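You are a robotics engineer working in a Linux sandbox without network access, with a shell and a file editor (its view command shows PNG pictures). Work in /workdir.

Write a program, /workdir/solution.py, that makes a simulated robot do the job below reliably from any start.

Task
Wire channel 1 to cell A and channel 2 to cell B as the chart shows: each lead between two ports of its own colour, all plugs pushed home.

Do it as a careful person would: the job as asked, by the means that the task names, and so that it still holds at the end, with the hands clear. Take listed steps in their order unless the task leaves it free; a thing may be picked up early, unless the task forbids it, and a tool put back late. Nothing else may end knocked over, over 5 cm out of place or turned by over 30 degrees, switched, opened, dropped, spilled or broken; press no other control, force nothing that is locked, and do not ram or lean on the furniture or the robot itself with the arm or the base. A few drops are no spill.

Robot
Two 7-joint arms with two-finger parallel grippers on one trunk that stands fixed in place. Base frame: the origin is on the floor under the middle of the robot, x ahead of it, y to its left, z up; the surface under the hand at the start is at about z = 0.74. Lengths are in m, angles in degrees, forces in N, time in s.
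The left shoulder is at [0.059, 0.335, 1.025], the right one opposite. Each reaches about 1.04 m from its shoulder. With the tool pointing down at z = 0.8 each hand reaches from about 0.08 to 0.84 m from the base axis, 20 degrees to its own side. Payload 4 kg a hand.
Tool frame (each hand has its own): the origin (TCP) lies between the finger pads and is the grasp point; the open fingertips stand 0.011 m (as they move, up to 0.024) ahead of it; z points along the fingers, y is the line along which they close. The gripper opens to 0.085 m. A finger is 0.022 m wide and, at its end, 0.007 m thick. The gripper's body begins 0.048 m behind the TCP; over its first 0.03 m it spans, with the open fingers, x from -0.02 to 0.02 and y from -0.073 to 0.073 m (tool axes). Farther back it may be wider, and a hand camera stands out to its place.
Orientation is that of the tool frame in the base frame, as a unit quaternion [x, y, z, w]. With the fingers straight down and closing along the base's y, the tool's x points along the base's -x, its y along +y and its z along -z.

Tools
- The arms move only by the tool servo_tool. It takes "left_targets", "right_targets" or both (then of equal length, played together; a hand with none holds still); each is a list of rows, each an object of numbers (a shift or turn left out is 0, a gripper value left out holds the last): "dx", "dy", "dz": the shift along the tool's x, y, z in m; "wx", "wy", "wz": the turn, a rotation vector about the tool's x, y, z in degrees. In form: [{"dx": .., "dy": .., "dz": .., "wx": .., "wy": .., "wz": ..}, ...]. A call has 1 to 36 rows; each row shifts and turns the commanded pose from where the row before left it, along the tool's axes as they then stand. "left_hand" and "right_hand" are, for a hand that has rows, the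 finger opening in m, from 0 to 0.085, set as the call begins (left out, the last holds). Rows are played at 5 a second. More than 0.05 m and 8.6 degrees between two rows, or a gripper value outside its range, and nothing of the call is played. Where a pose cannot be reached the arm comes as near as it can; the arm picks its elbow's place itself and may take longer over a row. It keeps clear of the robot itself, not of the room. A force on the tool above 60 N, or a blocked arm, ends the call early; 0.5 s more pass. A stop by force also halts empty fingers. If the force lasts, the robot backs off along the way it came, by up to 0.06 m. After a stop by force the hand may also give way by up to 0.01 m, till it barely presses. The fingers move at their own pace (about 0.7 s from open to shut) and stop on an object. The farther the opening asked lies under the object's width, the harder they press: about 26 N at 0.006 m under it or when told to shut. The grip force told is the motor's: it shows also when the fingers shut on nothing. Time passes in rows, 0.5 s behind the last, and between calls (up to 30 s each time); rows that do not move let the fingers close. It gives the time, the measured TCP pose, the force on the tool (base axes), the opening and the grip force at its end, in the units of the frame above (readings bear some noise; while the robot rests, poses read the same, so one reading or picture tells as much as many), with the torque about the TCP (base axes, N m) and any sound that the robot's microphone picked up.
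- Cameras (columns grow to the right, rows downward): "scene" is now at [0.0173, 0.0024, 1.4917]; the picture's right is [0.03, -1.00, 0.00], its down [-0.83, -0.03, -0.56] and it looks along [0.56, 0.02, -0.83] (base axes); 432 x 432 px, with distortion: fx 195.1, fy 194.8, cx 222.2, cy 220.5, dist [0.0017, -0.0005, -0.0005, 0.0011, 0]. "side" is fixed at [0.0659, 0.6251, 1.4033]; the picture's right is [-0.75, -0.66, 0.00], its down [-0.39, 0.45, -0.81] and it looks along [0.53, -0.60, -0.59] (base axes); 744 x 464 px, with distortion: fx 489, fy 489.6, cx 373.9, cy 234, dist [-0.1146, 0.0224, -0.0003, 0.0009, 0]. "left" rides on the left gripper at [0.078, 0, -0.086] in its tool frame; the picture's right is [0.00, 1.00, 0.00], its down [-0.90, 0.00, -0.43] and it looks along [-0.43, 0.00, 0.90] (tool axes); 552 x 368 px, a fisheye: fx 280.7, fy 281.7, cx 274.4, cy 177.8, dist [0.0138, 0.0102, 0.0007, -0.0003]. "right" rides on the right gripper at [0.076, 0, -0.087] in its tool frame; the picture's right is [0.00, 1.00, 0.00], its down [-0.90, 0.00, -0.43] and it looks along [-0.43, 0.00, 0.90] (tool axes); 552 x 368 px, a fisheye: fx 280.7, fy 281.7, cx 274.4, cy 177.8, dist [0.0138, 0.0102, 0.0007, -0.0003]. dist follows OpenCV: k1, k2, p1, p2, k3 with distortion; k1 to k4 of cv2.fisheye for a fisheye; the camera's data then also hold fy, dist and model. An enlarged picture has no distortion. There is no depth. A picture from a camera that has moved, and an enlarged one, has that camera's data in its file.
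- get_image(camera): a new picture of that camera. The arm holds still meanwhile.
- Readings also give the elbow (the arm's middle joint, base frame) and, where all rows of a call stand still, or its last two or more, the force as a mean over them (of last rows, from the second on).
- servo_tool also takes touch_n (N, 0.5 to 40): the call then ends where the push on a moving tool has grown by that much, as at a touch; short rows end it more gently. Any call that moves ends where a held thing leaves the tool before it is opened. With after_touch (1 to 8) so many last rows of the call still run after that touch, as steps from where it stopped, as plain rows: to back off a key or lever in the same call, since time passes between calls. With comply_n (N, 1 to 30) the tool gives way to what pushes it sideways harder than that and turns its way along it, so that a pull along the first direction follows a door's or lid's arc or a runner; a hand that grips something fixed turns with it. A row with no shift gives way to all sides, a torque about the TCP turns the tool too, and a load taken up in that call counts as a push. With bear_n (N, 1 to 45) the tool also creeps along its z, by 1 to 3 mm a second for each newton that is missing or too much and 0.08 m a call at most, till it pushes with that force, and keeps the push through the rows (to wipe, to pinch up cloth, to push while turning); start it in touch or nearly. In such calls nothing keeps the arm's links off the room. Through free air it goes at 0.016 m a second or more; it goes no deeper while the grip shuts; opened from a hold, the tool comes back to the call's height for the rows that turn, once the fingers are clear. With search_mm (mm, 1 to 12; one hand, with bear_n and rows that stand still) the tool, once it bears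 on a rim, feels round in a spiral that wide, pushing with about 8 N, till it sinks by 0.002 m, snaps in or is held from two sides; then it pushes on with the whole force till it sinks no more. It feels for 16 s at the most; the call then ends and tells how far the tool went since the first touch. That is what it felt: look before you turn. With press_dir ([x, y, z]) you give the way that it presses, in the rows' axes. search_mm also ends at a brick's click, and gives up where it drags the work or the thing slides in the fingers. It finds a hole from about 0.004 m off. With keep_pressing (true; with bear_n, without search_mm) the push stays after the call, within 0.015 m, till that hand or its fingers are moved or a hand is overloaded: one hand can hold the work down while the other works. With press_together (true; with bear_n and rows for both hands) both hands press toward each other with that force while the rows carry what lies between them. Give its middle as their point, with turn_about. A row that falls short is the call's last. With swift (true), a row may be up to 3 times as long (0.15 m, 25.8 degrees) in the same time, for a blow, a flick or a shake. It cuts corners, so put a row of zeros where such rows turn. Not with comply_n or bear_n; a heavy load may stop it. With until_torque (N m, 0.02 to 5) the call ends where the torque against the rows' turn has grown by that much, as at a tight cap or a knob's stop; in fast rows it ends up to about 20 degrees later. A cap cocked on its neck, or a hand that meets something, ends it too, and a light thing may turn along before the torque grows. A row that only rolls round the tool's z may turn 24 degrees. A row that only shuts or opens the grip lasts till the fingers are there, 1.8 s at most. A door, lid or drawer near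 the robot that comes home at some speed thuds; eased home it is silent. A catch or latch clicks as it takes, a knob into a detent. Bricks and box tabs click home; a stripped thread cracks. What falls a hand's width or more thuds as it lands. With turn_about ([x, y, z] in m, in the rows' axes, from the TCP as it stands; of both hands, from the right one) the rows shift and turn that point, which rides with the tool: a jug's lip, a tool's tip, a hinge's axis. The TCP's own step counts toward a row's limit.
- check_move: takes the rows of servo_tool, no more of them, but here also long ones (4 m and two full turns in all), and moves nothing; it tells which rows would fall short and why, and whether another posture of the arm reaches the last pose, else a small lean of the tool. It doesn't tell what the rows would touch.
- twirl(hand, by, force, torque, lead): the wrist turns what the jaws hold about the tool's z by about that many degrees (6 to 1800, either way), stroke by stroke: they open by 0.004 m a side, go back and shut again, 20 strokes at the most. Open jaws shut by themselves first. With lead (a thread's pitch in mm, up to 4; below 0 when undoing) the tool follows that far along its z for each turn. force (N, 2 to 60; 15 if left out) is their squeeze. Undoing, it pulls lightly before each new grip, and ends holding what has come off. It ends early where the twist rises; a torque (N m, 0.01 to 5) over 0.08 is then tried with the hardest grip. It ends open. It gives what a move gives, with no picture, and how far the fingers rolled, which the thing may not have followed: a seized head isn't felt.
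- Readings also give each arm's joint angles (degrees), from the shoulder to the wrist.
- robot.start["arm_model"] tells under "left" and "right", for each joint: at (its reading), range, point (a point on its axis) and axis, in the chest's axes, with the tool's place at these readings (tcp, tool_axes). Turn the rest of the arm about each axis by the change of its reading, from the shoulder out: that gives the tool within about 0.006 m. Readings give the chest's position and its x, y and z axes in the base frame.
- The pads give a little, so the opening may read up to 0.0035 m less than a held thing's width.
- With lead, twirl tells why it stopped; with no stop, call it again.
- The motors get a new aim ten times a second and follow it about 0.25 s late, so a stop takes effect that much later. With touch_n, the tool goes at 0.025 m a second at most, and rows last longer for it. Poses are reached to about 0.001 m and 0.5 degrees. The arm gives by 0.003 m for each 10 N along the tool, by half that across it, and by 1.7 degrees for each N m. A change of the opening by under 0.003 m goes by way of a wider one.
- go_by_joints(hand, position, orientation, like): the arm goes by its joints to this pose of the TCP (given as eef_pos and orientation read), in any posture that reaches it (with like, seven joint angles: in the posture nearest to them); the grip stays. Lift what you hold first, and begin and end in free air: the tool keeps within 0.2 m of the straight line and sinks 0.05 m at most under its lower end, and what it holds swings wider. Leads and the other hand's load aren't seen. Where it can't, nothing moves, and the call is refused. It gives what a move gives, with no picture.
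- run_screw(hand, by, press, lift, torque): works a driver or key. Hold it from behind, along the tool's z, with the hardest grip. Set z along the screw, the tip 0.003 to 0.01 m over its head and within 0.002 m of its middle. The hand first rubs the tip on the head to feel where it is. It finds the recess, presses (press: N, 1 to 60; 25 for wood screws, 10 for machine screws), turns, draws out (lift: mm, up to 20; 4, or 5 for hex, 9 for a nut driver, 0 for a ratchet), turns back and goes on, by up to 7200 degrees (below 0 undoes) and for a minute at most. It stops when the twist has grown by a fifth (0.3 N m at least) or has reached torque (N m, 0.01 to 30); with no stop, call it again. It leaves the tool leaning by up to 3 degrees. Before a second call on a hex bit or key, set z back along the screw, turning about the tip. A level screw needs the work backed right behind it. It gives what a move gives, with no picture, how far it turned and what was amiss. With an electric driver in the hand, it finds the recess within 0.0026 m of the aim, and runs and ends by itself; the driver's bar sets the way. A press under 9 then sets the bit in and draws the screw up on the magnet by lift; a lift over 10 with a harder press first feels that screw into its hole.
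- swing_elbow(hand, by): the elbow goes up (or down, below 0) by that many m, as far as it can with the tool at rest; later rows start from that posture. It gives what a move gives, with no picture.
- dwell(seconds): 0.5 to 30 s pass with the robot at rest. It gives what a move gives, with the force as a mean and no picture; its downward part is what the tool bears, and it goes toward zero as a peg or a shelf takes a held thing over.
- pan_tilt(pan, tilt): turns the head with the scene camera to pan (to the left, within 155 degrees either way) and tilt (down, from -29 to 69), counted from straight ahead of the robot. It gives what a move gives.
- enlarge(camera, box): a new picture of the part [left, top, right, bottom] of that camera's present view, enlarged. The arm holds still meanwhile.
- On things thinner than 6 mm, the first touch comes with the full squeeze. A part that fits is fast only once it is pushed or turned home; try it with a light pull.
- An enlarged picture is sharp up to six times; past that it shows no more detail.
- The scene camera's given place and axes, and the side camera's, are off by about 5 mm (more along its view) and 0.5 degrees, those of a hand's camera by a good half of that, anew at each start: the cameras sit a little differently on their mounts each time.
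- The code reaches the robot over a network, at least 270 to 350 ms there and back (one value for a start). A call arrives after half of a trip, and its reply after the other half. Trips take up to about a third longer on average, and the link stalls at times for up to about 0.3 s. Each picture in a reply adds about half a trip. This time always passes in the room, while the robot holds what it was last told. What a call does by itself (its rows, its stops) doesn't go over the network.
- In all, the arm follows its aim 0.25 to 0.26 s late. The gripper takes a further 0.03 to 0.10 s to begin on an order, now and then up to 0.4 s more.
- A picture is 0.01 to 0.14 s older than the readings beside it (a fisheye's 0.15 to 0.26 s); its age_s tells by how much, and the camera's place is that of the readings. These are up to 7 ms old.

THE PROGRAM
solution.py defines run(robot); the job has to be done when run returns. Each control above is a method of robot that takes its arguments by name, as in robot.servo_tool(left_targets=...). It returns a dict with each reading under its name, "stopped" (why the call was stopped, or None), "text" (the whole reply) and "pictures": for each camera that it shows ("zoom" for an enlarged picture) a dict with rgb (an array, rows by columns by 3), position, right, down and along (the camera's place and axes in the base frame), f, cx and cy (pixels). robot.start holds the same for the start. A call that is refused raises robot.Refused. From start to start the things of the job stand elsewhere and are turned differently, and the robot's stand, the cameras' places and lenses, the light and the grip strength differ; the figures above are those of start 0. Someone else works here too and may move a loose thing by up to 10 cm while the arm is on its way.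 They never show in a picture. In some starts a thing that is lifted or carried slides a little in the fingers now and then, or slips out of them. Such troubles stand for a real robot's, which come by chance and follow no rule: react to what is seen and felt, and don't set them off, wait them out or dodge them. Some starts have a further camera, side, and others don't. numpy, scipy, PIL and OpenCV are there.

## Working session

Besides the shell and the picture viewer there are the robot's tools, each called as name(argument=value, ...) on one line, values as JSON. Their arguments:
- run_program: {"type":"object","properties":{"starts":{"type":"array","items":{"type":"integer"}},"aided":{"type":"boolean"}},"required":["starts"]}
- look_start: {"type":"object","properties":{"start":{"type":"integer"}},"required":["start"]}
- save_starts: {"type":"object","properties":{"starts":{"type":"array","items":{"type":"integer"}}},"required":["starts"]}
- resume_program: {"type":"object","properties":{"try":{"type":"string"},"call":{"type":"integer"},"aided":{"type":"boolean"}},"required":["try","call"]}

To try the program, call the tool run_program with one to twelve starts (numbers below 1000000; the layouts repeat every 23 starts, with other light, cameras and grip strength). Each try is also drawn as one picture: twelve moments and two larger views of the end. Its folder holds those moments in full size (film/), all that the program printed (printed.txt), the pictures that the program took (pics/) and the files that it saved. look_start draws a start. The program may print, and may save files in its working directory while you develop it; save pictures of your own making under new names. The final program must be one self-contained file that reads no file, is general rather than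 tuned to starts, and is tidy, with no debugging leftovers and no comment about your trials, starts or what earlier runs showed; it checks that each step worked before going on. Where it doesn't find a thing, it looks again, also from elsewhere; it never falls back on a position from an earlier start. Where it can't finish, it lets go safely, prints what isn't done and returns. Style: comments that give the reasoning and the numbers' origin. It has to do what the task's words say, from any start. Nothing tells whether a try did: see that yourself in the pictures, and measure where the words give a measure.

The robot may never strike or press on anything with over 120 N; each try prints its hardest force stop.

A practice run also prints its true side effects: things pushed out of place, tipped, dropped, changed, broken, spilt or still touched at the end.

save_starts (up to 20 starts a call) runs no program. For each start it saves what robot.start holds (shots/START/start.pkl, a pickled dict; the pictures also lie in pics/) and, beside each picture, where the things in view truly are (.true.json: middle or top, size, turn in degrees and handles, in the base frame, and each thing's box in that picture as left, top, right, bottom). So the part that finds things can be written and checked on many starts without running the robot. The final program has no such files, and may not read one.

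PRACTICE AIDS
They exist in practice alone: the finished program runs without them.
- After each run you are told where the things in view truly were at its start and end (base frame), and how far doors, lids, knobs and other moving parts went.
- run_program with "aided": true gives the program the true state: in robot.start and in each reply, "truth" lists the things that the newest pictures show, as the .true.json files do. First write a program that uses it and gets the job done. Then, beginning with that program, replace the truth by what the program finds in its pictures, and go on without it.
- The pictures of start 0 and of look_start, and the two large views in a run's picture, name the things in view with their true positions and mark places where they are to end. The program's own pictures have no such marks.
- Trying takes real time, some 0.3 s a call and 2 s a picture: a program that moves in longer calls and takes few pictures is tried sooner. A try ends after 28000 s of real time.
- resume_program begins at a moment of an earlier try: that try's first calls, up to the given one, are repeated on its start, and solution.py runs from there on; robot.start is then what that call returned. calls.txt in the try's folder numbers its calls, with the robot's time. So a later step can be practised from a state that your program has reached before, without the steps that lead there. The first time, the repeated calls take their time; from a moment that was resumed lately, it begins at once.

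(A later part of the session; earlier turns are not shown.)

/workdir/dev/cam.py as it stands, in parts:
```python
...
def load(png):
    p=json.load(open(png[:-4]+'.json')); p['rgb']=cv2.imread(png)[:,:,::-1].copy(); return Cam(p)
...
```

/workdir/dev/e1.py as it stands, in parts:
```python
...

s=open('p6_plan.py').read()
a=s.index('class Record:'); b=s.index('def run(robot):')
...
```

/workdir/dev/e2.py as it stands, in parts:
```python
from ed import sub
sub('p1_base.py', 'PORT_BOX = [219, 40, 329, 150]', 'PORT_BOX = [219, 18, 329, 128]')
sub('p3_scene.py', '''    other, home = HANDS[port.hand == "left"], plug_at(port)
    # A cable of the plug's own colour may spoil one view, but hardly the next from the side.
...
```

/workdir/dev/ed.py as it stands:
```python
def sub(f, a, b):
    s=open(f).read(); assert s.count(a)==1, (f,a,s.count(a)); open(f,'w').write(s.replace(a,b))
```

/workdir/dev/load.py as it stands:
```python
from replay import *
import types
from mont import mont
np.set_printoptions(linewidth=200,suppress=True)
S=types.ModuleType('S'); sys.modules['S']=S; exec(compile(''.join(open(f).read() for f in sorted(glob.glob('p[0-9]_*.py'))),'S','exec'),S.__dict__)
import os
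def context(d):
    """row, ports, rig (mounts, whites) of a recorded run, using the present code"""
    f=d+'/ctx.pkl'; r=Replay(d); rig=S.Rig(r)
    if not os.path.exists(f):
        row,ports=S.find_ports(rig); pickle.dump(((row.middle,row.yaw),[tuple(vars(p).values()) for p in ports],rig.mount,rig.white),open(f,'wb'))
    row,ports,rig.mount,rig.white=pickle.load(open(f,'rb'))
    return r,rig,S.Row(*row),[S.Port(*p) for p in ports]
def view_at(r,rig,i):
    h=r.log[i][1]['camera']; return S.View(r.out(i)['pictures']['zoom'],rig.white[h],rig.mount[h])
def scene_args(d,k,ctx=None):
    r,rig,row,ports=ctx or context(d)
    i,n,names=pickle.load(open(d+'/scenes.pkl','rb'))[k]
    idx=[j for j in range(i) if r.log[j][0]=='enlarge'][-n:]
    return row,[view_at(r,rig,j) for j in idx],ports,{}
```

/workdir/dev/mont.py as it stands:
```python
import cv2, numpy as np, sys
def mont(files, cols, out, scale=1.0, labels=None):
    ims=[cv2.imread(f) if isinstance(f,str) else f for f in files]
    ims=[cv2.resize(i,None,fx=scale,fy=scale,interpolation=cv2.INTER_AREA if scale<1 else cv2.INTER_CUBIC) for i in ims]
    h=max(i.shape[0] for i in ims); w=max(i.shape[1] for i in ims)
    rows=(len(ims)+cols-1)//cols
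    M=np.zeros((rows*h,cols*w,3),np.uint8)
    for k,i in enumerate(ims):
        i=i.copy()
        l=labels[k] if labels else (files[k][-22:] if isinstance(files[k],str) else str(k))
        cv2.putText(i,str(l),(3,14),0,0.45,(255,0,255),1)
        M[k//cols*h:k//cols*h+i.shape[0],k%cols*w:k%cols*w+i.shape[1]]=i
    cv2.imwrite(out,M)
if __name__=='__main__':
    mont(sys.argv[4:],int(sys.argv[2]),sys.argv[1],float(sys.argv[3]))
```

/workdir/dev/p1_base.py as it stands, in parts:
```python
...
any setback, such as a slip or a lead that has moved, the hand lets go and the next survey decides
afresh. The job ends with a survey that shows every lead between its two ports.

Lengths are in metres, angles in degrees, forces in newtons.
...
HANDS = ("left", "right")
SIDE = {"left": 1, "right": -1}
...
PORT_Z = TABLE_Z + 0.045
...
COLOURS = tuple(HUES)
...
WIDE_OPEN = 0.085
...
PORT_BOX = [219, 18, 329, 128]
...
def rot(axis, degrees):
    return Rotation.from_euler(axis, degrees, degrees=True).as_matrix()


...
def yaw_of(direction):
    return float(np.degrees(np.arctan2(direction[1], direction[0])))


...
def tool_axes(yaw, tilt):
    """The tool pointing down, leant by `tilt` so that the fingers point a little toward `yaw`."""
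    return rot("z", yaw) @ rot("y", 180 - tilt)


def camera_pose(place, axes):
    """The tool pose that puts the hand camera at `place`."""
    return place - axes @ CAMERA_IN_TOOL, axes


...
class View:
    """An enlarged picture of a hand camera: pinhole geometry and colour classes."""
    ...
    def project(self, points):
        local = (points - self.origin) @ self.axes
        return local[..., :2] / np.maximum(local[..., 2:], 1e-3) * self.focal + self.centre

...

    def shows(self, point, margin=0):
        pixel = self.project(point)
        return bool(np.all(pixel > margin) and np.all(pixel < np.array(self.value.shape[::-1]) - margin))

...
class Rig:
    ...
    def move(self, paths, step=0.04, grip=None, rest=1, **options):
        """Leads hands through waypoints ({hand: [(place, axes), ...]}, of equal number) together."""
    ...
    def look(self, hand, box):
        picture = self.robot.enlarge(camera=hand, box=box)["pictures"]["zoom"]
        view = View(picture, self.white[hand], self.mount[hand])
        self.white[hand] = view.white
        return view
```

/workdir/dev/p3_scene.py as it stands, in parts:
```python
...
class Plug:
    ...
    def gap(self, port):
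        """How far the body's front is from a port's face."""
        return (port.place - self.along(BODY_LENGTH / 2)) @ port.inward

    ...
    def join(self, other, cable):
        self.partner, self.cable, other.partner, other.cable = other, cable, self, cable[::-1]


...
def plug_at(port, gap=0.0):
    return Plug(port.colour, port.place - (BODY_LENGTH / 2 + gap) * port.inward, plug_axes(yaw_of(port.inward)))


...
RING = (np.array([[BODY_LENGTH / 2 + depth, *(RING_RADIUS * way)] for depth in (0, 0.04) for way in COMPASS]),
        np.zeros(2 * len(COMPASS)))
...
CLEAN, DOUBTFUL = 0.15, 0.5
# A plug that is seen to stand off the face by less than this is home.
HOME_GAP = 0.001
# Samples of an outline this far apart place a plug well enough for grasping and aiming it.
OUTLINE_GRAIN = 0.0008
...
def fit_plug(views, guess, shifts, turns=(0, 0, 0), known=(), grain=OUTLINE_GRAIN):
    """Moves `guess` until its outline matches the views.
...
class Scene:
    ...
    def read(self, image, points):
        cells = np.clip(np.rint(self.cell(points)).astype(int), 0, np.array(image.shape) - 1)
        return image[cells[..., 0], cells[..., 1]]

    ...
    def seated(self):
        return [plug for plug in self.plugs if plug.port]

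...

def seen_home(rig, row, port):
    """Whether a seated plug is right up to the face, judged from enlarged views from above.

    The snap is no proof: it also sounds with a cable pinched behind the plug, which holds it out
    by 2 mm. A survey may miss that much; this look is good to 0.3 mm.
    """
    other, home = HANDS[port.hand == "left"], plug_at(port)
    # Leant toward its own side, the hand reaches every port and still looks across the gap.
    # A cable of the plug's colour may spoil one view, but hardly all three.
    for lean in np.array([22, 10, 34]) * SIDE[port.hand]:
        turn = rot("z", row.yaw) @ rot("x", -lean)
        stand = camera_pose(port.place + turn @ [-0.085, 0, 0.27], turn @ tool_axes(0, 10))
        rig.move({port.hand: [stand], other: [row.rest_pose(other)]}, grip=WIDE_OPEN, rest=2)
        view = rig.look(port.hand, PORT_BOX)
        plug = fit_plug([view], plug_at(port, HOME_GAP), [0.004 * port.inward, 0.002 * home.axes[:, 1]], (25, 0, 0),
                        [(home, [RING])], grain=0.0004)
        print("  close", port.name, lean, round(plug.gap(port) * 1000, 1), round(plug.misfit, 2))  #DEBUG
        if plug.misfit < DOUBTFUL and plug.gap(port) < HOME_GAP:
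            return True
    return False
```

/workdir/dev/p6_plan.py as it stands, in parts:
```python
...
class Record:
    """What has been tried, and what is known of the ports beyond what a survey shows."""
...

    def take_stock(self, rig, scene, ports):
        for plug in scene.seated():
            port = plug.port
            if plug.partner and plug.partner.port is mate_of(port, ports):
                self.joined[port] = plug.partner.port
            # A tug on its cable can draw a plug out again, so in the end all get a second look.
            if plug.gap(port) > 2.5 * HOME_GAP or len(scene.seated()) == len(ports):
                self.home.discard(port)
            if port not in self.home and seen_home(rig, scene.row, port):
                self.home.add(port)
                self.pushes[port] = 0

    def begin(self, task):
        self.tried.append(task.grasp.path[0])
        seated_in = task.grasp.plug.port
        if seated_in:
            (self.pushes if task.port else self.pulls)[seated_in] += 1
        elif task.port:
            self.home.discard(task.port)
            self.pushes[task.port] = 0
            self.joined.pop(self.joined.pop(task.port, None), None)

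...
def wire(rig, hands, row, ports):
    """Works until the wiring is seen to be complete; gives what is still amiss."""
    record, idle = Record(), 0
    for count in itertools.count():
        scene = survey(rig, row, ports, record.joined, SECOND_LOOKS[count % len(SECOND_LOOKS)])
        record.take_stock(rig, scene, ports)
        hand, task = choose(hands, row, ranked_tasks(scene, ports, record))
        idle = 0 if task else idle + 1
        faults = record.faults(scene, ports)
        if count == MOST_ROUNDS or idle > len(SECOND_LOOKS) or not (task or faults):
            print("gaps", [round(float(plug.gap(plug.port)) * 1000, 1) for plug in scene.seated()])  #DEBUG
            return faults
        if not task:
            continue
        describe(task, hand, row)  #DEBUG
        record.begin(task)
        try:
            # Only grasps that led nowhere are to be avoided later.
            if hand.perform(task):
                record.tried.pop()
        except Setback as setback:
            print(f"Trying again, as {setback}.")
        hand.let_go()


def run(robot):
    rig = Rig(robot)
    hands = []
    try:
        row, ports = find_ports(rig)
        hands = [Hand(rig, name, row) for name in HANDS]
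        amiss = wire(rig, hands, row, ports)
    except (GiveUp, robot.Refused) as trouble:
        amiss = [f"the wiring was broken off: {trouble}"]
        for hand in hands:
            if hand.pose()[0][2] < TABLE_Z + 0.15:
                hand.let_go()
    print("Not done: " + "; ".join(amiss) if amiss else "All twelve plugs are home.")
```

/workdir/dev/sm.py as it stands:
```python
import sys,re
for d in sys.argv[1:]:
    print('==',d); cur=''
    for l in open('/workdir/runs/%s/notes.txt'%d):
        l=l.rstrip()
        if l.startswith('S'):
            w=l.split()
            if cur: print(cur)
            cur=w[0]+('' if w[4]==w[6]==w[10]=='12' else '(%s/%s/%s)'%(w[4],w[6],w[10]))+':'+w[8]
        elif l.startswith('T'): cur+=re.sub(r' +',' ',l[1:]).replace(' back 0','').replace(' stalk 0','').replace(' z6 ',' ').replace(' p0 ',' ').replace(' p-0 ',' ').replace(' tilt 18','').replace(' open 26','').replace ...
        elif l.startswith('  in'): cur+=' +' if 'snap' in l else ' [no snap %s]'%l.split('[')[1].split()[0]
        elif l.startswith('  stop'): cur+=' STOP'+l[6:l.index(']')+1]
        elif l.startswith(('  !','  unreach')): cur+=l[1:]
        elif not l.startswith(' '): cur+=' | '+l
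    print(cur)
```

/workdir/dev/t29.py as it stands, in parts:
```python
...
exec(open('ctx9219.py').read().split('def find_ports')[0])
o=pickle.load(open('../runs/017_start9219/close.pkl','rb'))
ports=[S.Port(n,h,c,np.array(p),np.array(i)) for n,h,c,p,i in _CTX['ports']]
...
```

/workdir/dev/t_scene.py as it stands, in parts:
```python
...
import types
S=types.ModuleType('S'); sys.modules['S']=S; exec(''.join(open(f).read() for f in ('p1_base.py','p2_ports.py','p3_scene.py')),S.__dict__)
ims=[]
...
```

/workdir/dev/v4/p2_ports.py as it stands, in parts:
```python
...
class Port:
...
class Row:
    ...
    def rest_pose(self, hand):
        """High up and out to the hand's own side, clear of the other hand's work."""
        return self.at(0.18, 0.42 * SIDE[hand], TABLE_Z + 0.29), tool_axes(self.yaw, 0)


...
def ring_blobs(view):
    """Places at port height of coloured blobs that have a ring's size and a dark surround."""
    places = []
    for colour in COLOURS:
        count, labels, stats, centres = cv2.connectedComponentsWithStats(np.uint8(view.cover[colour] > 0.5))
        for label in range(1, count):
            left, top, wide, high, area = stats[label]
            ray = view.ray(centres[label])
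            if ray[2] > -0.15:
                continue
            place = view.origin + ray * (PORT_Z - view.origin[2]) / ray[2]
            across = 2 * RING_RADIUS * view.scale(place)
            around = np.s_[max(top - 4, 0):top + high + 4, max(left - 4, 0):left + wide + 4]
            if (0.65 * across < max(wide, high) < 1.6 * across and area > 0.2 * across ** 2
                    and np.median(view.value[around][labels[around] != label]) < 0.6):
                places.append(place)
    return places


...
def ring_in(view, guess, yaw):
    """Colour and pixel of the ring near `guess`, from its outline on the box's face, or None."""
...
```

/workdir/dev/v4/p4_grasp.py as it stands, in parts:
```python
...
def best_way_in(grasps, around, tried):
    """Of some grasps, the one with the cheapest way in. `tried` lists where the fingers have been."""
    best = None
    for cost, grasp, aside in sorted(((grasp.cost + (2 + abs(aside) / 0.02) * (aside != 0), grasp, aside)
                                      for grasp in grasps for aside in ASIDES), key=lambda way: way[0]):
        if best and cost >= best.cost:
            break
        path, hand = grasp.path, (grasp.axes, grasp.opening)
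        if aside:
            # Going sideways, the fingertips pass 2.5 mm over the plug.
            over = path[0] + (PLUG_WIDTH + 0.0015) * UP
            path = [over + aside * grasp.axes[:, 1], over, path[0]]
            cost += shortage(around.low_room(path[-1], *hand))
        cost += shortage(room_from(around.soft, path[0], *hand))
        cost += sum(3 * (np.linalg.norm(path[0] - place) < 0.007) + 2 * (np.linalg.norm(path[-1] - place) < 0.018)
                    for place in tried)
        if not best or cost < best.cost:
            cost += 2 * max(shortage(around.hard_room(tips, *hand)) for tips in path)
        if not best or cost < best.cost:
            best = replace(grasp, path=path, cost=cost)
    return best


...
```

```bash
cd /workdir/dev && python3 - <<'E'
import glob,numpy as np,collections
G=collections.defaultdict(list)
for f in sorted(glob.glob('../runs/019_*/notes.txt')):
    for l in open(f):
        if l.startswith('  close'):
            w=l.split(); c=w[1]; lean,g,m=map(float,w[-3:])
            if abs(lean)==22: G[c].append((g,m))
            if g>=0.7 or m>0.3 or abs(lean)!=22: print(f[12:22],l.strip())
for c,v in G.items():
    v=np.array(v); print(c,len(v),'gap mean %.2f sd %.2f min %.1f max %.1f'%(v[:,0].mean(),v[:,0].std(),v[:,0].min(),v[:,0].max()),'misfit',np.percentile(v[:,1],[50,90,100]))
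E
python3 sm.py 019_start9219 019_start11517 019_start11500
```

```text
start11507 close red port of channel 1 22 1.2 0.03
start11507 close red port of channel 1 10 0.8 0.03
start11507 close red port of channel 1 22 1.2 0.03
start11507 close red port of channel 1 10 1.0 0.03
start11507 close red port of channel 1 34 1.2 0.03
red 79 gap mean -0.65 sd 0.55 min -1.7 max 1.2 misfit [0.04 0.08 0.11]
green 82 gap mean -0.66 sd 0.42 min -1.7 max 0.2 misfit [0.04 0.05 0.11]
yellow 86 gap mean -0.57 sd 0.49 min -1.7 max 0.4 misfit [0.02  0.035 0.1  ]
== 019_start9219
S0:0 red shift left 116 116 yaw 27 to 195 76 yaw 0 c-15/0
S1:0 green ch1 left 103 247 yaw 10 c1/0 +
S2:1 green cell A left 104 282 yaw 64 c0/0 +
S3:2 yellow ch1 left 124 13 yaw 2 c1/0 +
S4:3 yellow cell A left 104 97 yaw 17 c4/4 entry [-3. 37.] +
S5:4 red ch2 right 54 94 z7 yaw -7 p7 c4/3 tilt 11 entry [-4. 12.] +
S6:5 red cell B right 138 -86 yaw -64 p5 c0/0 tilt 13 +
S7:6 red shift left 92 135 yaw 52 to 75 115 yaw 0 c15/6 tilt 0 open 18 entry [-85. 0.] stalk 60
S8:6 red ch1 left 83 118 z8 yaw 7 p7 c1/0 tilt 11 entry [0. 0.] +
S9:7 red cell A left 159 240 yaw 74 c0/0 +
S10:8 yellow cell B right 39 -150 yaw -1 c5/4 tilt 10 entry [0. 0.] ! another cable runs between the fingers.
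S11:8 yellow cell B right 38 -150 yaw -1 c8/8 entry [ 0. 12.] ! another cable runs between the fingers.
S12:8 yellow cell B right 38 -150 yaw -1 c9/9 tilt 10 entry [ 0. -12.] ! another cable runs between the fingers.
S13:8 yellow cell B right 39 -149 yaw 0 c9/9 tilt 10 ! another cable runs between the fingers.
S14:8 yellow ch2 right 37 -108 yaw -2 c11/1 entry [0. 0.] ! another cable runs between the fingers.
S15:8 yellow cell B right 39 -150 yaw 0 c13/12 tilt 10 entry [-3. 20.] ! another cable runs between the fingers.
S16:8 yellow cell B right 39 -149 yaw -0 c12/11 tilt 10 entry [ 0. -20.] ! another cable runs between the fingers.
S17:8 yellow cell B right 39 -149 yaw -0 c12/12 tilt 10 entry [ -0. -28.] ! another cable runs between the fingers.
S18:8 yellow cell B right 39 -148 yaw 0 c12/11 tilt 10 entry [-3. 28.] ! another cable runs between the fingers.
S19:8 yellow cell B right 39 -148 z8 yaw 1 p-1 c12/11 tilt 11 entry [-3. 37.] ! another cable runs between the fingers.
S20:8 yellow shift right 39 -146 yaw 1 to 75 -166 yaw 0 c13/3 tilt 8 open 18 entry [-45. 0.] stalk 20
S21:8 yellow ch2 right 44 -108 yaw -1 c10/10 tilt 10 entry [0. 0.] ! another cable runs between the fingers.
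S22:8 yellow shift right 50 -108 z7 yaw -3 to 75 -118 yaw 0 c12/3 tilt 8 open 18 entry [-35. -0.] stalk 10
S23:8 yellow cell B right 71 -168 yaw -8 c3/1 tilt 28 back 30 +
S24:9 yellow ch2 right 71 -119 yaw 37 c3/3 tilt 28 entry [-13. -0.] back 30 +
S25:10 green ch2 right 99 -248 yaw 24 c1/0 back 15 +
S26:11 green cell B right 74 -277 yaw -41 c0/0 +
S27:12 | gaps [-0.2, 0.2, -0.5, -0.5, -0.5, 0.2, 0.1, 0.0, 0.5, -0.4, 0.6, -0.5] | All twelve plugs are home.
== 019_start11517
S0:0 red shift left 59 152 yaw -21 to 90 152 yaw 25 c-3/0
S1:0 green ch1 left 48 207 yaw 14 c1/0 +
S2:1 green cell A left 44 242 yaw 33 c0/0 +
S3:2 red cell A left 47 113 z7 yaw 19 p3 c18/17 tilt 15 entry [-13. -0.] ! the fingers met something on the way down.
S4:2 red cell A left 48 109 z10 yaw 16 p9 c12/11 tilt 19 entry [-15. 12.] ! the fingers did not close on the plug alone.
S5:2 red cell A left 48 108 z9 yaw 13 p2 c17/16 tilt 16 open 20 ! the fingers did not close on the plug alone.
S6:2 red cell A left 47 107 z9 yaw 12 p1 c20/19 tilt 17 entry [-13. 0.] ! the fingers did not close on the plug alone.
S7:2 red cell A left 46 103 z9 yaw 9 p2 c27/26 tilt 16 entry [-13. -0.] ! the fingers met something on the way down.
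S8:2 red cell A left 43 99 z8 yaw 7 p1 c25/24 tilt 17 entry [-8. -0.] ! the fingers met something on the way down.
S9:2 red cell A left 41 95 z8 yaw 3 p1 c26/25 tilt 27 ! the fingers met something on the way down.
S10:2 red cell A left 39 93 z8 yaw 0 p1 c28/27 tilt 27 open 17 ! the fingers met something on the way down.
S11:2 red shift left 45 75 z7 yaw -2 to 225 45 yaw 0 c24/7 tilt 0 open 11 entry [-60. -0.] stalk 35
S12:2 red shift left 223 35 yaw 151 p7 to 150 55 yaw 61 c23/2 tilt 11
S13:2 red cell A left 73 58 z7 yaw -50 p4 c9/7 tilt 24 open 17 entry [-8. 0.] +
S14:3 red ch1 left 157 53 yaw -72 c3/3 [no snap 17.1] +
S15:4 yellow cell A left 94 45 yaw -19 c10/0 +
S16:5 yellow ch1 left 99 35 yaw -53 c0/0 +
S17:6 yellow ch2 right 86 -118 yaw 3 c1/0 +
S18:7 yellow cell B right 46 -175 yaw -16 c0/0 +
S19:8 green ch2 right 69 -246 yaw 21 c3/2 tilt 28 open 17 back 28 +
S20:9 green cell B right 54 -271 yaw -47 c5/5 tilt 28 open 17 +
S21:10 red ch2 right 38 -34 yaw -22 c3/0 +
S22:11 red cell B right 37 -83 yaw -9 c12/12 tilt 28 open 17 entry [-13. -20.] back 24 ! the fingers met something on the way down.
S23:11 red cell B right 37 -83 yaw -9 c12/12 tilt 28 open 20 entry [-13. -20.] back 20 +
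S24:12 | gaps [0.5, 0.8, 0.3, 0.2, 2.0, 2.4, -0.3, -0.5, 1.1, 0.4, 1.6, 0.1] | All twelve plugs are home.
== 019_start11500
S0:0 yellow shift left 50 89 yaw -27 to 75 99 yaw 0 c-10/0
S1:0 red ch1 left 138 141 yaw -3 c4/3 tilt 28 [no snap 12.9] +
S2:1 red cell A left 68 203 yaw 17 c0/0 +
S3:2 green ch1 left 74 258 yaw -16 c1/0 +
S4:3 green cell A left 57 285 z8 yaw 45 p2 c0/0 tilt 16 +
S5:4 red shift right 62 -52 yaw 33 to 75 -72 yaw 0 c-0/1 open 20
S6:4 green ch2 right 126 -219 yaw -9 c1/0 +
S7:5 green cell B right 120 -258 yaw -64 c0/0 +
S8:6 red ch2 right 88 -32 yaw 23 c4/0 +
S9:7 red cell B right 39 -85 yaw -11 c5/5 entry [-13. -28.] ! the fingers met something on the way in.
S10:7 red cell B right 39 -85 yaw -11 c5/5 tilt 28 entry [-13. -12.] +
S11:8 yellow ch1 left 81 57 yaw -23 c3/3 entry [ -3. -12.] +
S12:9 yellow cell A left 46 114 yaw -24 c5/5 tilt 28 entry [-3. 28.] back 11 STOP [-0.3  0.6 -0.2] ! the plug slipped out on the way.
S13:9 yellow cell A left 33 116 yaw -9 c8/8 tilt 28 entry [-13. 37.] ! the fingers met something on the way in. STOP [ 0.6  5.2 -0.6]
S14:9 yellow cell A left 34 117 yaw -4 c6/6 tilt 28 entry [-13. 28.] +
S15:10 yellow cell B right 76 -162 yaw -10 c3/2 tilt 10 open 17 +
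S16:11 yellow ch2 right 30 -126 yaw -23 c1/1 open 17 +
S17:12 | gaps [0.5, 1.0, 0.5, 1.0, 0.3, 1.2, -0.1, -0.2, 1.1, 0.2, 1.7, -0.2] | All twelve plugs are home.
```

```bash
cd /workdir/dev && export OMP_NUM_THREADS=1 OPENBLAS_NUM_THREADS=1 && cat > t30.py <<'E'
from load import *
out=[]
for d in sorted(glob.glob('../runs/019_*')):
    r,rig,row,ports=context(d)
    idx=[j for j,l in enumerate(r.log) if l[0]=='enlarge' and l[1]['box']==S.PORT_BOX]
    rec=[]
    for j in idx:
        v=view_at(r,rig,j); h=r.log[j][1]['camera']
        mid=np.array([276,276.])
        port=min((p for p in ports if p.hand==h),key=lambda p:np.linalg.norm(v.project(S.plug_at(p).place)-mid))
        out.append((d[-9:],j,h,ports.index(port),r.out(j)['pictures']['zoom'],rig.white[h],rig.mount[h],port.place,port.inward,port.colour))
pickle.dump([(o[:4]+({**o[4],'rgb':cv2.imencode('.png',np.asarray(o[4]['rgb']))[1]},)+o[5:]) for o in out],open('close.pkl','wb'))
print(len(out))
E
python3 t30.py; python3 - <<'E'
import glob,numpy as np,collections
for f in sorted(glob.glob('../runs/019_*/notes.txt')):
    G=collections.defaultdict(list)
    for l in open(f):
        if l.startswith('  close'):
            w=l.split(); lean,g,m=map(float,w[-3:])
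            if abs(lean)==22: G[' '.join(w[4:6])+w[1][0]].append(g)
    print(f[17:22],' | '.join(' '.join('%4.1f'%g for g in G[k][-2:]) for k in ['cell Ay','cell Ar','cell Ag','channel 1r','channel 1g','channel 1y','channel 2r','channel 2g','channel 2y','cell Bg','cell By','cell Br']))
E
```

```text
250
11500 -0.5 -0.6 | -0.3 -0.1 | -0.4 -0.2 | -0.7  0.2 | -0.2 -0.2 | -0.0 -0.2 | -1.1 -0.8 | -1.1 -0.7 | -0.7 | -0.7 -0.6 | -0.4 -0.5 | -0.7 -0.5
11503 -1.1 | -1.2 -0.7 | -1.1 -0.9 | -0.4 -0.7 | -0.4 -0.4 | -0.0 -0.1 | -1.1 -0.9 | -0.9 -1.0 | -0.7 -0.6 | -1.1 -1.2 | -0.9 -0.6 | -0.6 -0.7
11507 -0.3 -0.2 | -0.2 -0.1 | -0.1 -0.3 |  1.2 -0.5 |  0.1 -0.4 | -0.1 -0.3 | -1.1 -1.1 | -1.1 -1.2 | -1.2 -1.3 | -1.2 -1.1 | -1.1 -1.1 | -1.1 -1.2
11517 -1.4 -1.5 | -1.0 -1.2 | -1.0 -0.7 | -0.7 -0.8 | -0.4  0.0 |  0.1  0.3 | -1.7 -1.2 | -1.0 -1.0 | -0.5 -0.3 |  0.1  0.0 |  0.2  0.2 |  0.4
11518  0.4  0.3 |  0.2  0.3 | -0.1 -0.1 | -0.9 -0.8 | -1.2 -1.0 | -1.2 -1.0 | -0.3 -0.0 | -0.5 -0.3 | -0.5 -0.6 | -0.6 | -1.4 -1.7 | -1.7 -1.3
11519 -0.3 -0.0 | -0.2 -0.3 | -0.2 -0.3 | -0.4 | -0.3 -0.2 | -0.4 -0.1 | -0.7 -0.4 | -0.8 -0.7 | -0.7 -0.5 | -1.1 -1.3 | -1.0 -1.2 | -0.9 -1.2
11521 -0.4 | -0.1 -0.0 | -0.2 -0.3 | -0.2 -0.4 | -0.5 -0.4 | -0.5 -0.7 | -1.0 -0.8 | -1.2 -1.1 | -0.8 -0.9 | -1.2 -1.2 | -1.0 -1.1 | -1.5 -1.6
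13819 -0.3 -0.1 | -0.3 | -0.6 -0.3 | -0.8 -1.1 | -1.1 -1.0 | -1.0 -0.9 | -0.0 -0.1 |  0.1  0.2 | -0.5 -0.3 | -0.9 -0.9 | -1.1 -1.1 | -1.1 -1.1
16119 -1.1 -1.0 | -1.0 | -0.9 -1.0 | -0.6 -0.5 | -0.5 -0.5 | -0.4 -0.0 | -0.7 -1.1 | -1.0 -1.0 | -0.8 -0.9 | -0.3 -0.5 | -0.3 -0.4 | -0.2 -0.5
9219/ -0.7 -0.7 | -1.0 -0.8 | -1.0 -1.0 | -1.2 -1.1 | -0.8 -0.8 | -1.1 -1.1 | -0.9 -0.7 | -0.6 -0.5 | -0.9 -0.6 | -1.1 | -0.8 -0.6 | -0.5 -1.0
```

```bash
cd /workdir/dev && export OMP_NUM_THREADS=1 OPENBLAS_NUM_THREADS=1 && cat > t31.py <<'E'
from load import *
import collections
C=pickle.load(open('close.pkl','rb'))
ctx={}
res=[];ims=[];fails=collections.Counter()
for n,(d,j,h,k,pic,white,mount,place,inward,colour) in enumerate(C):
    d='../runs/019_start'+d.split('start')[-1].split('t')[-1]
    if d not in ctx: ctx[d]=pickle.load(open(d+'/ctx.pkl','rb')); seen=set()
    ports=[S.Port(*p) for p in ctx[d][1]]; port=ports[k]; seen.add(k)
    if len(seen)==12: continue
    pic=dict(pic,rgb=cv2.imdecode(pic['rgb'],1)); v=S.View(pic,white,mount); home=S.plug_at(port)
    p=S.fit_plug([v],S.plug_at(port,0.001),[0.004*port.inward,0.002*home.axes[:,1]],(25,0,0),[(home,[S.RING])],grain=0.0004)
    for q in (k-1,k+1):
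        if q//3==k//3 and q not in seen:
            r=S.ring_in(v,ports[q].place,S.yaw_of(port.inward))
            fails[ports[q].colour,r is not None]+=1
            if r:
                ray=v.ray(r[1]); at=v.origin+ray*(S.PORT_Z-v.origin[2])/ray[2]
                res.append((p.gap(port)*1000,(ports[q].place-at)@port.inward*1000,S.COLOURS.index(colour),S.COLOURS.index(ports[q].colour)))
            elif len(ims)<8: ims.append(pic['rgb'][...,::-1])
res=np.array(res); print(fails)
print(len(res),np.corrcoef(res[:,0],res[:,1])[0,1],res[:,0].std(),(res[:,0]-res[:,1]).mean(),(res[:,0]-res[:,1]).std())
print(np.sort(res[:,0]-res[:,1]).round(1))
for c in range(3): print(S.COLOURS[c],(res[:,0]-res[:,1])[res[:,2]==c].mean(),(res[:,0]-res[:,1])[res[:,3]==c].mean())
mont(ims,4,'m.png',0.6)
E
python3 t31.py
```

```text
Counter({('red', True): 33, ('green', True): 27, ('yellow', True): 21, ('red', False): 4, ('yellow', False): 1})
81 0.9051984221791213 0.5080711907816794 -0.3396499832657038 0.22541630639758903
[-0.6 -0.6 -0.6 -0.6 -0.6 -0.5 -0.5 -0.5 -0.5 -0.5 -0.5 -0.5 -0.5 -0.5 -0.5 -0.5 -0.5 -0.5 -0.5 -0.5 -0.4 -0.4 -0.4 -0.4 -0.4 -0.4 -0.4 -0.4 -0.4 -0.4 -0.4 -0.4 -0.4 -0.4 -0.4 -0.4 -0.4 -0.4 -0.4
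 -0.4 -0.4 -0.4 -0.4 -0.4 -0.4 -0.4 -0.4 -0.4 -0.4 -0.3 -0.3 -0.3 -0.3 -0.3 -0.3 -0.3 -0.3 -0.3 -0.3 -0.3 -0.3 -0.3 -0.3 -0.3 -0.3 -0.3 -0.3 -0.3 -0.2 -0.2 -0.2 -0.2 -0.2 -0.2 -0.2 -0.2 -0.1 -0.1
  0.2  0.8  0.9]
red -0.1737629446877427 -0.3805230505908977
green -0.4247240751203298 -0.2489474531345232
yellow -0.3428723133121179 -0.39203841620905944
```

View /workdir/dev/m.png

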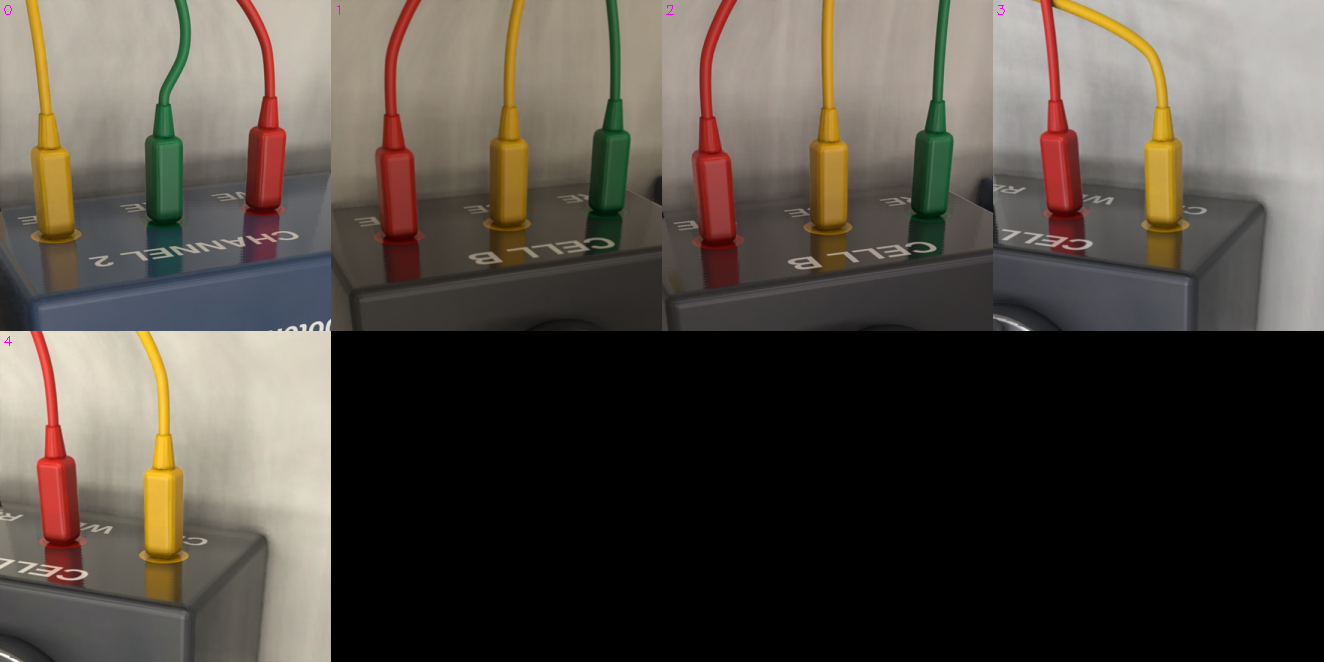

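```bash
cd /workdir/dev && cat > e3.py <<'E'
from ed import sub
s=open('p3_scene.py').read()
s=s[:s.index('def seen_home')]+'''class Gauge:
    """Tells whether a seated plug is home, from an enlarged view across its gap.

    The snap is no proof: it also sounds with a cable pinched behind the plug, which then holds it
    out by 2 mm, and a survey may miss that much.
    """

    # A plug on the face reads -0.4 mm, give or take 0.15; so this allows a gap of about 1 mm.
    HOME = 0.0007

    def __init__(self, rig, row, ports):
        """The told pose errs by up to 1.5 mm, but alike at each visit, so the empty ports set the zero."""
        self.rig, self.row, self.zero = rig, row, {}
        for port in ports:
            view = self.view(port)
            ring = ring_in(view, port.place, row.yaw)
            self.zero[port] = replace(port, place=view.at_port_height(ring[1])) if ring else port
            print("  zero", port.name, ((self.zero[port].place - port.place) * 1000).round(1), bool(ring))  #DEBUG

    def view(self, port):
        other = HANDS[port.hand == "left"]
        # Leant toward its own side and set back a little, the hand reaches every port.
        lean = rot("z", self.row.yaw) @ rot("x", -22 * SIDE[port.hand])
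        stand = camera_pose(port.place + lean @ [-0.085, 0, 0.27], lean @ tool_axes(0, 10))
        self.rig.move({port.hand: [stand], other: [self.row.rest_pose(other)]}, grip=WIDE_OPEN, rest=2)
        return self.rig.look(port.hand, PORT_BOX)

    def is_home(self, port):
        zero = self.zero[port]
        home = plug_at(zero)
        plug = fit_plug([self.view(port)], plug_at(zero, self.HOME), home.axes.T[:2] * [[0.004], [0.002]],
                        (25, 0, 0), [(home, [RING])], OUTLINE_GRAIN / 2)
        print("  close", port.name, 22, round(plug.gap(zero) * 1000, 2), round(plug.misfit, 2))  #DEBUG
        return plug.misfit < DOUBTFUL and plug.gap(zero) < self.HOME
'''
open('p3_scene.py','w').write(s)
sub('p3_scene.py','''# A plug that is seen to stand off the face by less than this is home.
HOME_GAP = 0.001
''','')
sub('p1_base.py','''    def shows(self, point, margin=0):''','''    def at_port_height(self, pixel):
        ray = self.ray(pixel)
        return self.origin + ray * (PORT_Z - self.origin[2]) / ray[2]

    def shows(self, point, margin=0):''')
sub('p2_ports.py','''            ray = view.ray(centres[label])
            if ray[2] > -0.15:
                continue
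            place = view.origin + ray * (PORT_Z - view.origin[2]) / ray[2]
''','''            if view.ray(centres[label])[2] > -0.15:
                continue
            place = view.at_port_height(centres[label])
''')
sub('p4_grasp.py','''`tried` lists where the fingers have been."""''','''`tried` lists the fingertips' earlier paths."""''')
sub('p4_grasp.py','''        cost += sum(3 * (np.linalg.norm(path[0] - place) < 0.007) + 2 * (np.linalg.norm(path[-1] - place) < 0.018)
                    for place in tried)
''','''        cost += sum(3 * (np.linalg.norm(path[0] - old[0]) < 0.007) + 2 * (np.linalg.norm(path[-1] - old[-1]) < 0.018)
                    for old in tried)
''')
sub('p6_plan.py','self.tried.append(task.grasp.path[0])','self.tried.append(task.grasp.path)')
sub('p6_plan.py','def take_stock(self, rig, scene, ports):','def take_stock(self, scene, ports, gauge):')
sub('p6_plan.py','''            # A tug on its cable can draw a plug out again, so in the end all get a second look.
            if plug.gap(port) > 2.5 * HOME_GAP or len(scene.seated()) == len(ports):
''','''            # A tug on its cable can draw a plug out again. So it is gauged anew if the survey, which
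            # is good to 2 mm, shows a gap, and in any case once all ports are filled.
            if plug.gap(port) > 0.002 or len(scene.seated()) == len(ports):
''')
sub('p6_plan.py','seen_home(rig, scene.row, port)','gauge.is_home(port)')
sub('p6_plan.py','''    record, idle = Record(), 0
''','''    record, gauge, idle = Record(), Gauge(rig, row, ports), 0
''')
sub('p6_plan.py','record.take_stock(rig, scene, ports)','record.take_stock(scene, ports, gauge)')
sub('p6_plan.py','''        amiss = wire(rig, hands, row, ports)
''','''        amiss = wire(rig, hands, row, ports)
        rig.move({name: [row.rest_pose(name)] for name in HANDS})
''')
sub('p1_base.py','''afresh. The job ends with a survey that shows every lead between its two ports.
''','''afresh. The job ends when a survey shows every lead between its two ports and a close look shows
every plug right up to its port.
''')
E
python3 e3.py && ./build.sh rec.py && awk 'length>120 && !/#DEBUG/' p[0-9]_*.py; grep -n "tried" p*.py | head -30
```

```text
1782 ../solution.py
p3_scene.py:151:    tried = []
p3_scene.py:155:        tried.append(fit)
p3_scene.py:156:    return min(tried, key=lambda fit: fit.misfit)
p3_scene.py:313:            untried = np.ones(own.shape, np.float32)
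p3_scene.py:314:            self.blank_plug(untried, plug, 0.007)
p3_scene.py:315:            self.blank_plug(untried, guess, 0.004)
p3_scene.py:316:            scores[untried[cells[:, 0], cells[:, 1]] == 0] = 0
p4_grasp.py:128:def best_way_in(grasps, around, tried):
p4_grasp.py:129:    """Of some grasps, the one with the cheapest way in. `tried` lists the fingertips' earlier paths."""
p4_grasp.py:143:                    for old in tried)
p4_grasp.py:157:def body_grasp(plug, around, tried, tilt, turn=0):
p4_grasp.py:166:    return best_way_in(grasps, around, tried)
p4_grasp.py:169:def cable_grasp(plug, around, tried, tilt):
p4_grasp.py:182:    return best_way_in(grasps, around, tried)
p6_plan.py:87:def shift_tasks(scene, plug, port, finished, tried, cost):
p6_plan.py:91:    grasps = [cable_grasp(plug, around, tried, tilt) for tilt in (0, 8) if not plug.port]
p6_plan.py:93:        grasps += [body_grasp(plug, around, tried, tilt) for tilt in TILTS]
p6_plan.py:95:            grasps.append(body_grasp(plug, around, tried, 0, turn=180))
p6_plan.py:100:def insert_tasks(scene, plug, port, tried, cost):
p6_plan.py:102:    grasps = [body_grasp(plug, around, tried, tilt) for tilt in TILTS if plug.misfit < DOUBTFUL]
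p6_plan.py:117:def lead_tasks(scene, lead, others, tried):
p6_plan.py:125:        tasks += insert_tasks(scene, plug, port, tried, cost + left_over[plug])
p6_plan.py:128:        tasks += shift_tasks(scene, plug, port, [], tried, SHIFT_COST + left_over[plug])
p6_plan.py:134:                tasks += shift_tasks(scene, plug, port, finished, tried, direct - harm)
p6_plan.py:153:        yield from ranked(shift_tasks(scene, plug, plug.port, [], record.tried, 0))
p6_plan.py:160:            scene, lead, [other for other in order if other is not lead], record.tried)])
p6_plan.py:185:    """What has been tried, and what is known of the ports beyond what a survey shows."""
p6_plan.py:188:        self.tried, self.joined, self.home = [], {}, set()
p6_plan.py:205:        self.tried.append(task.grasp.path)
p6_plan.py:251:                record.tried.pop()
```

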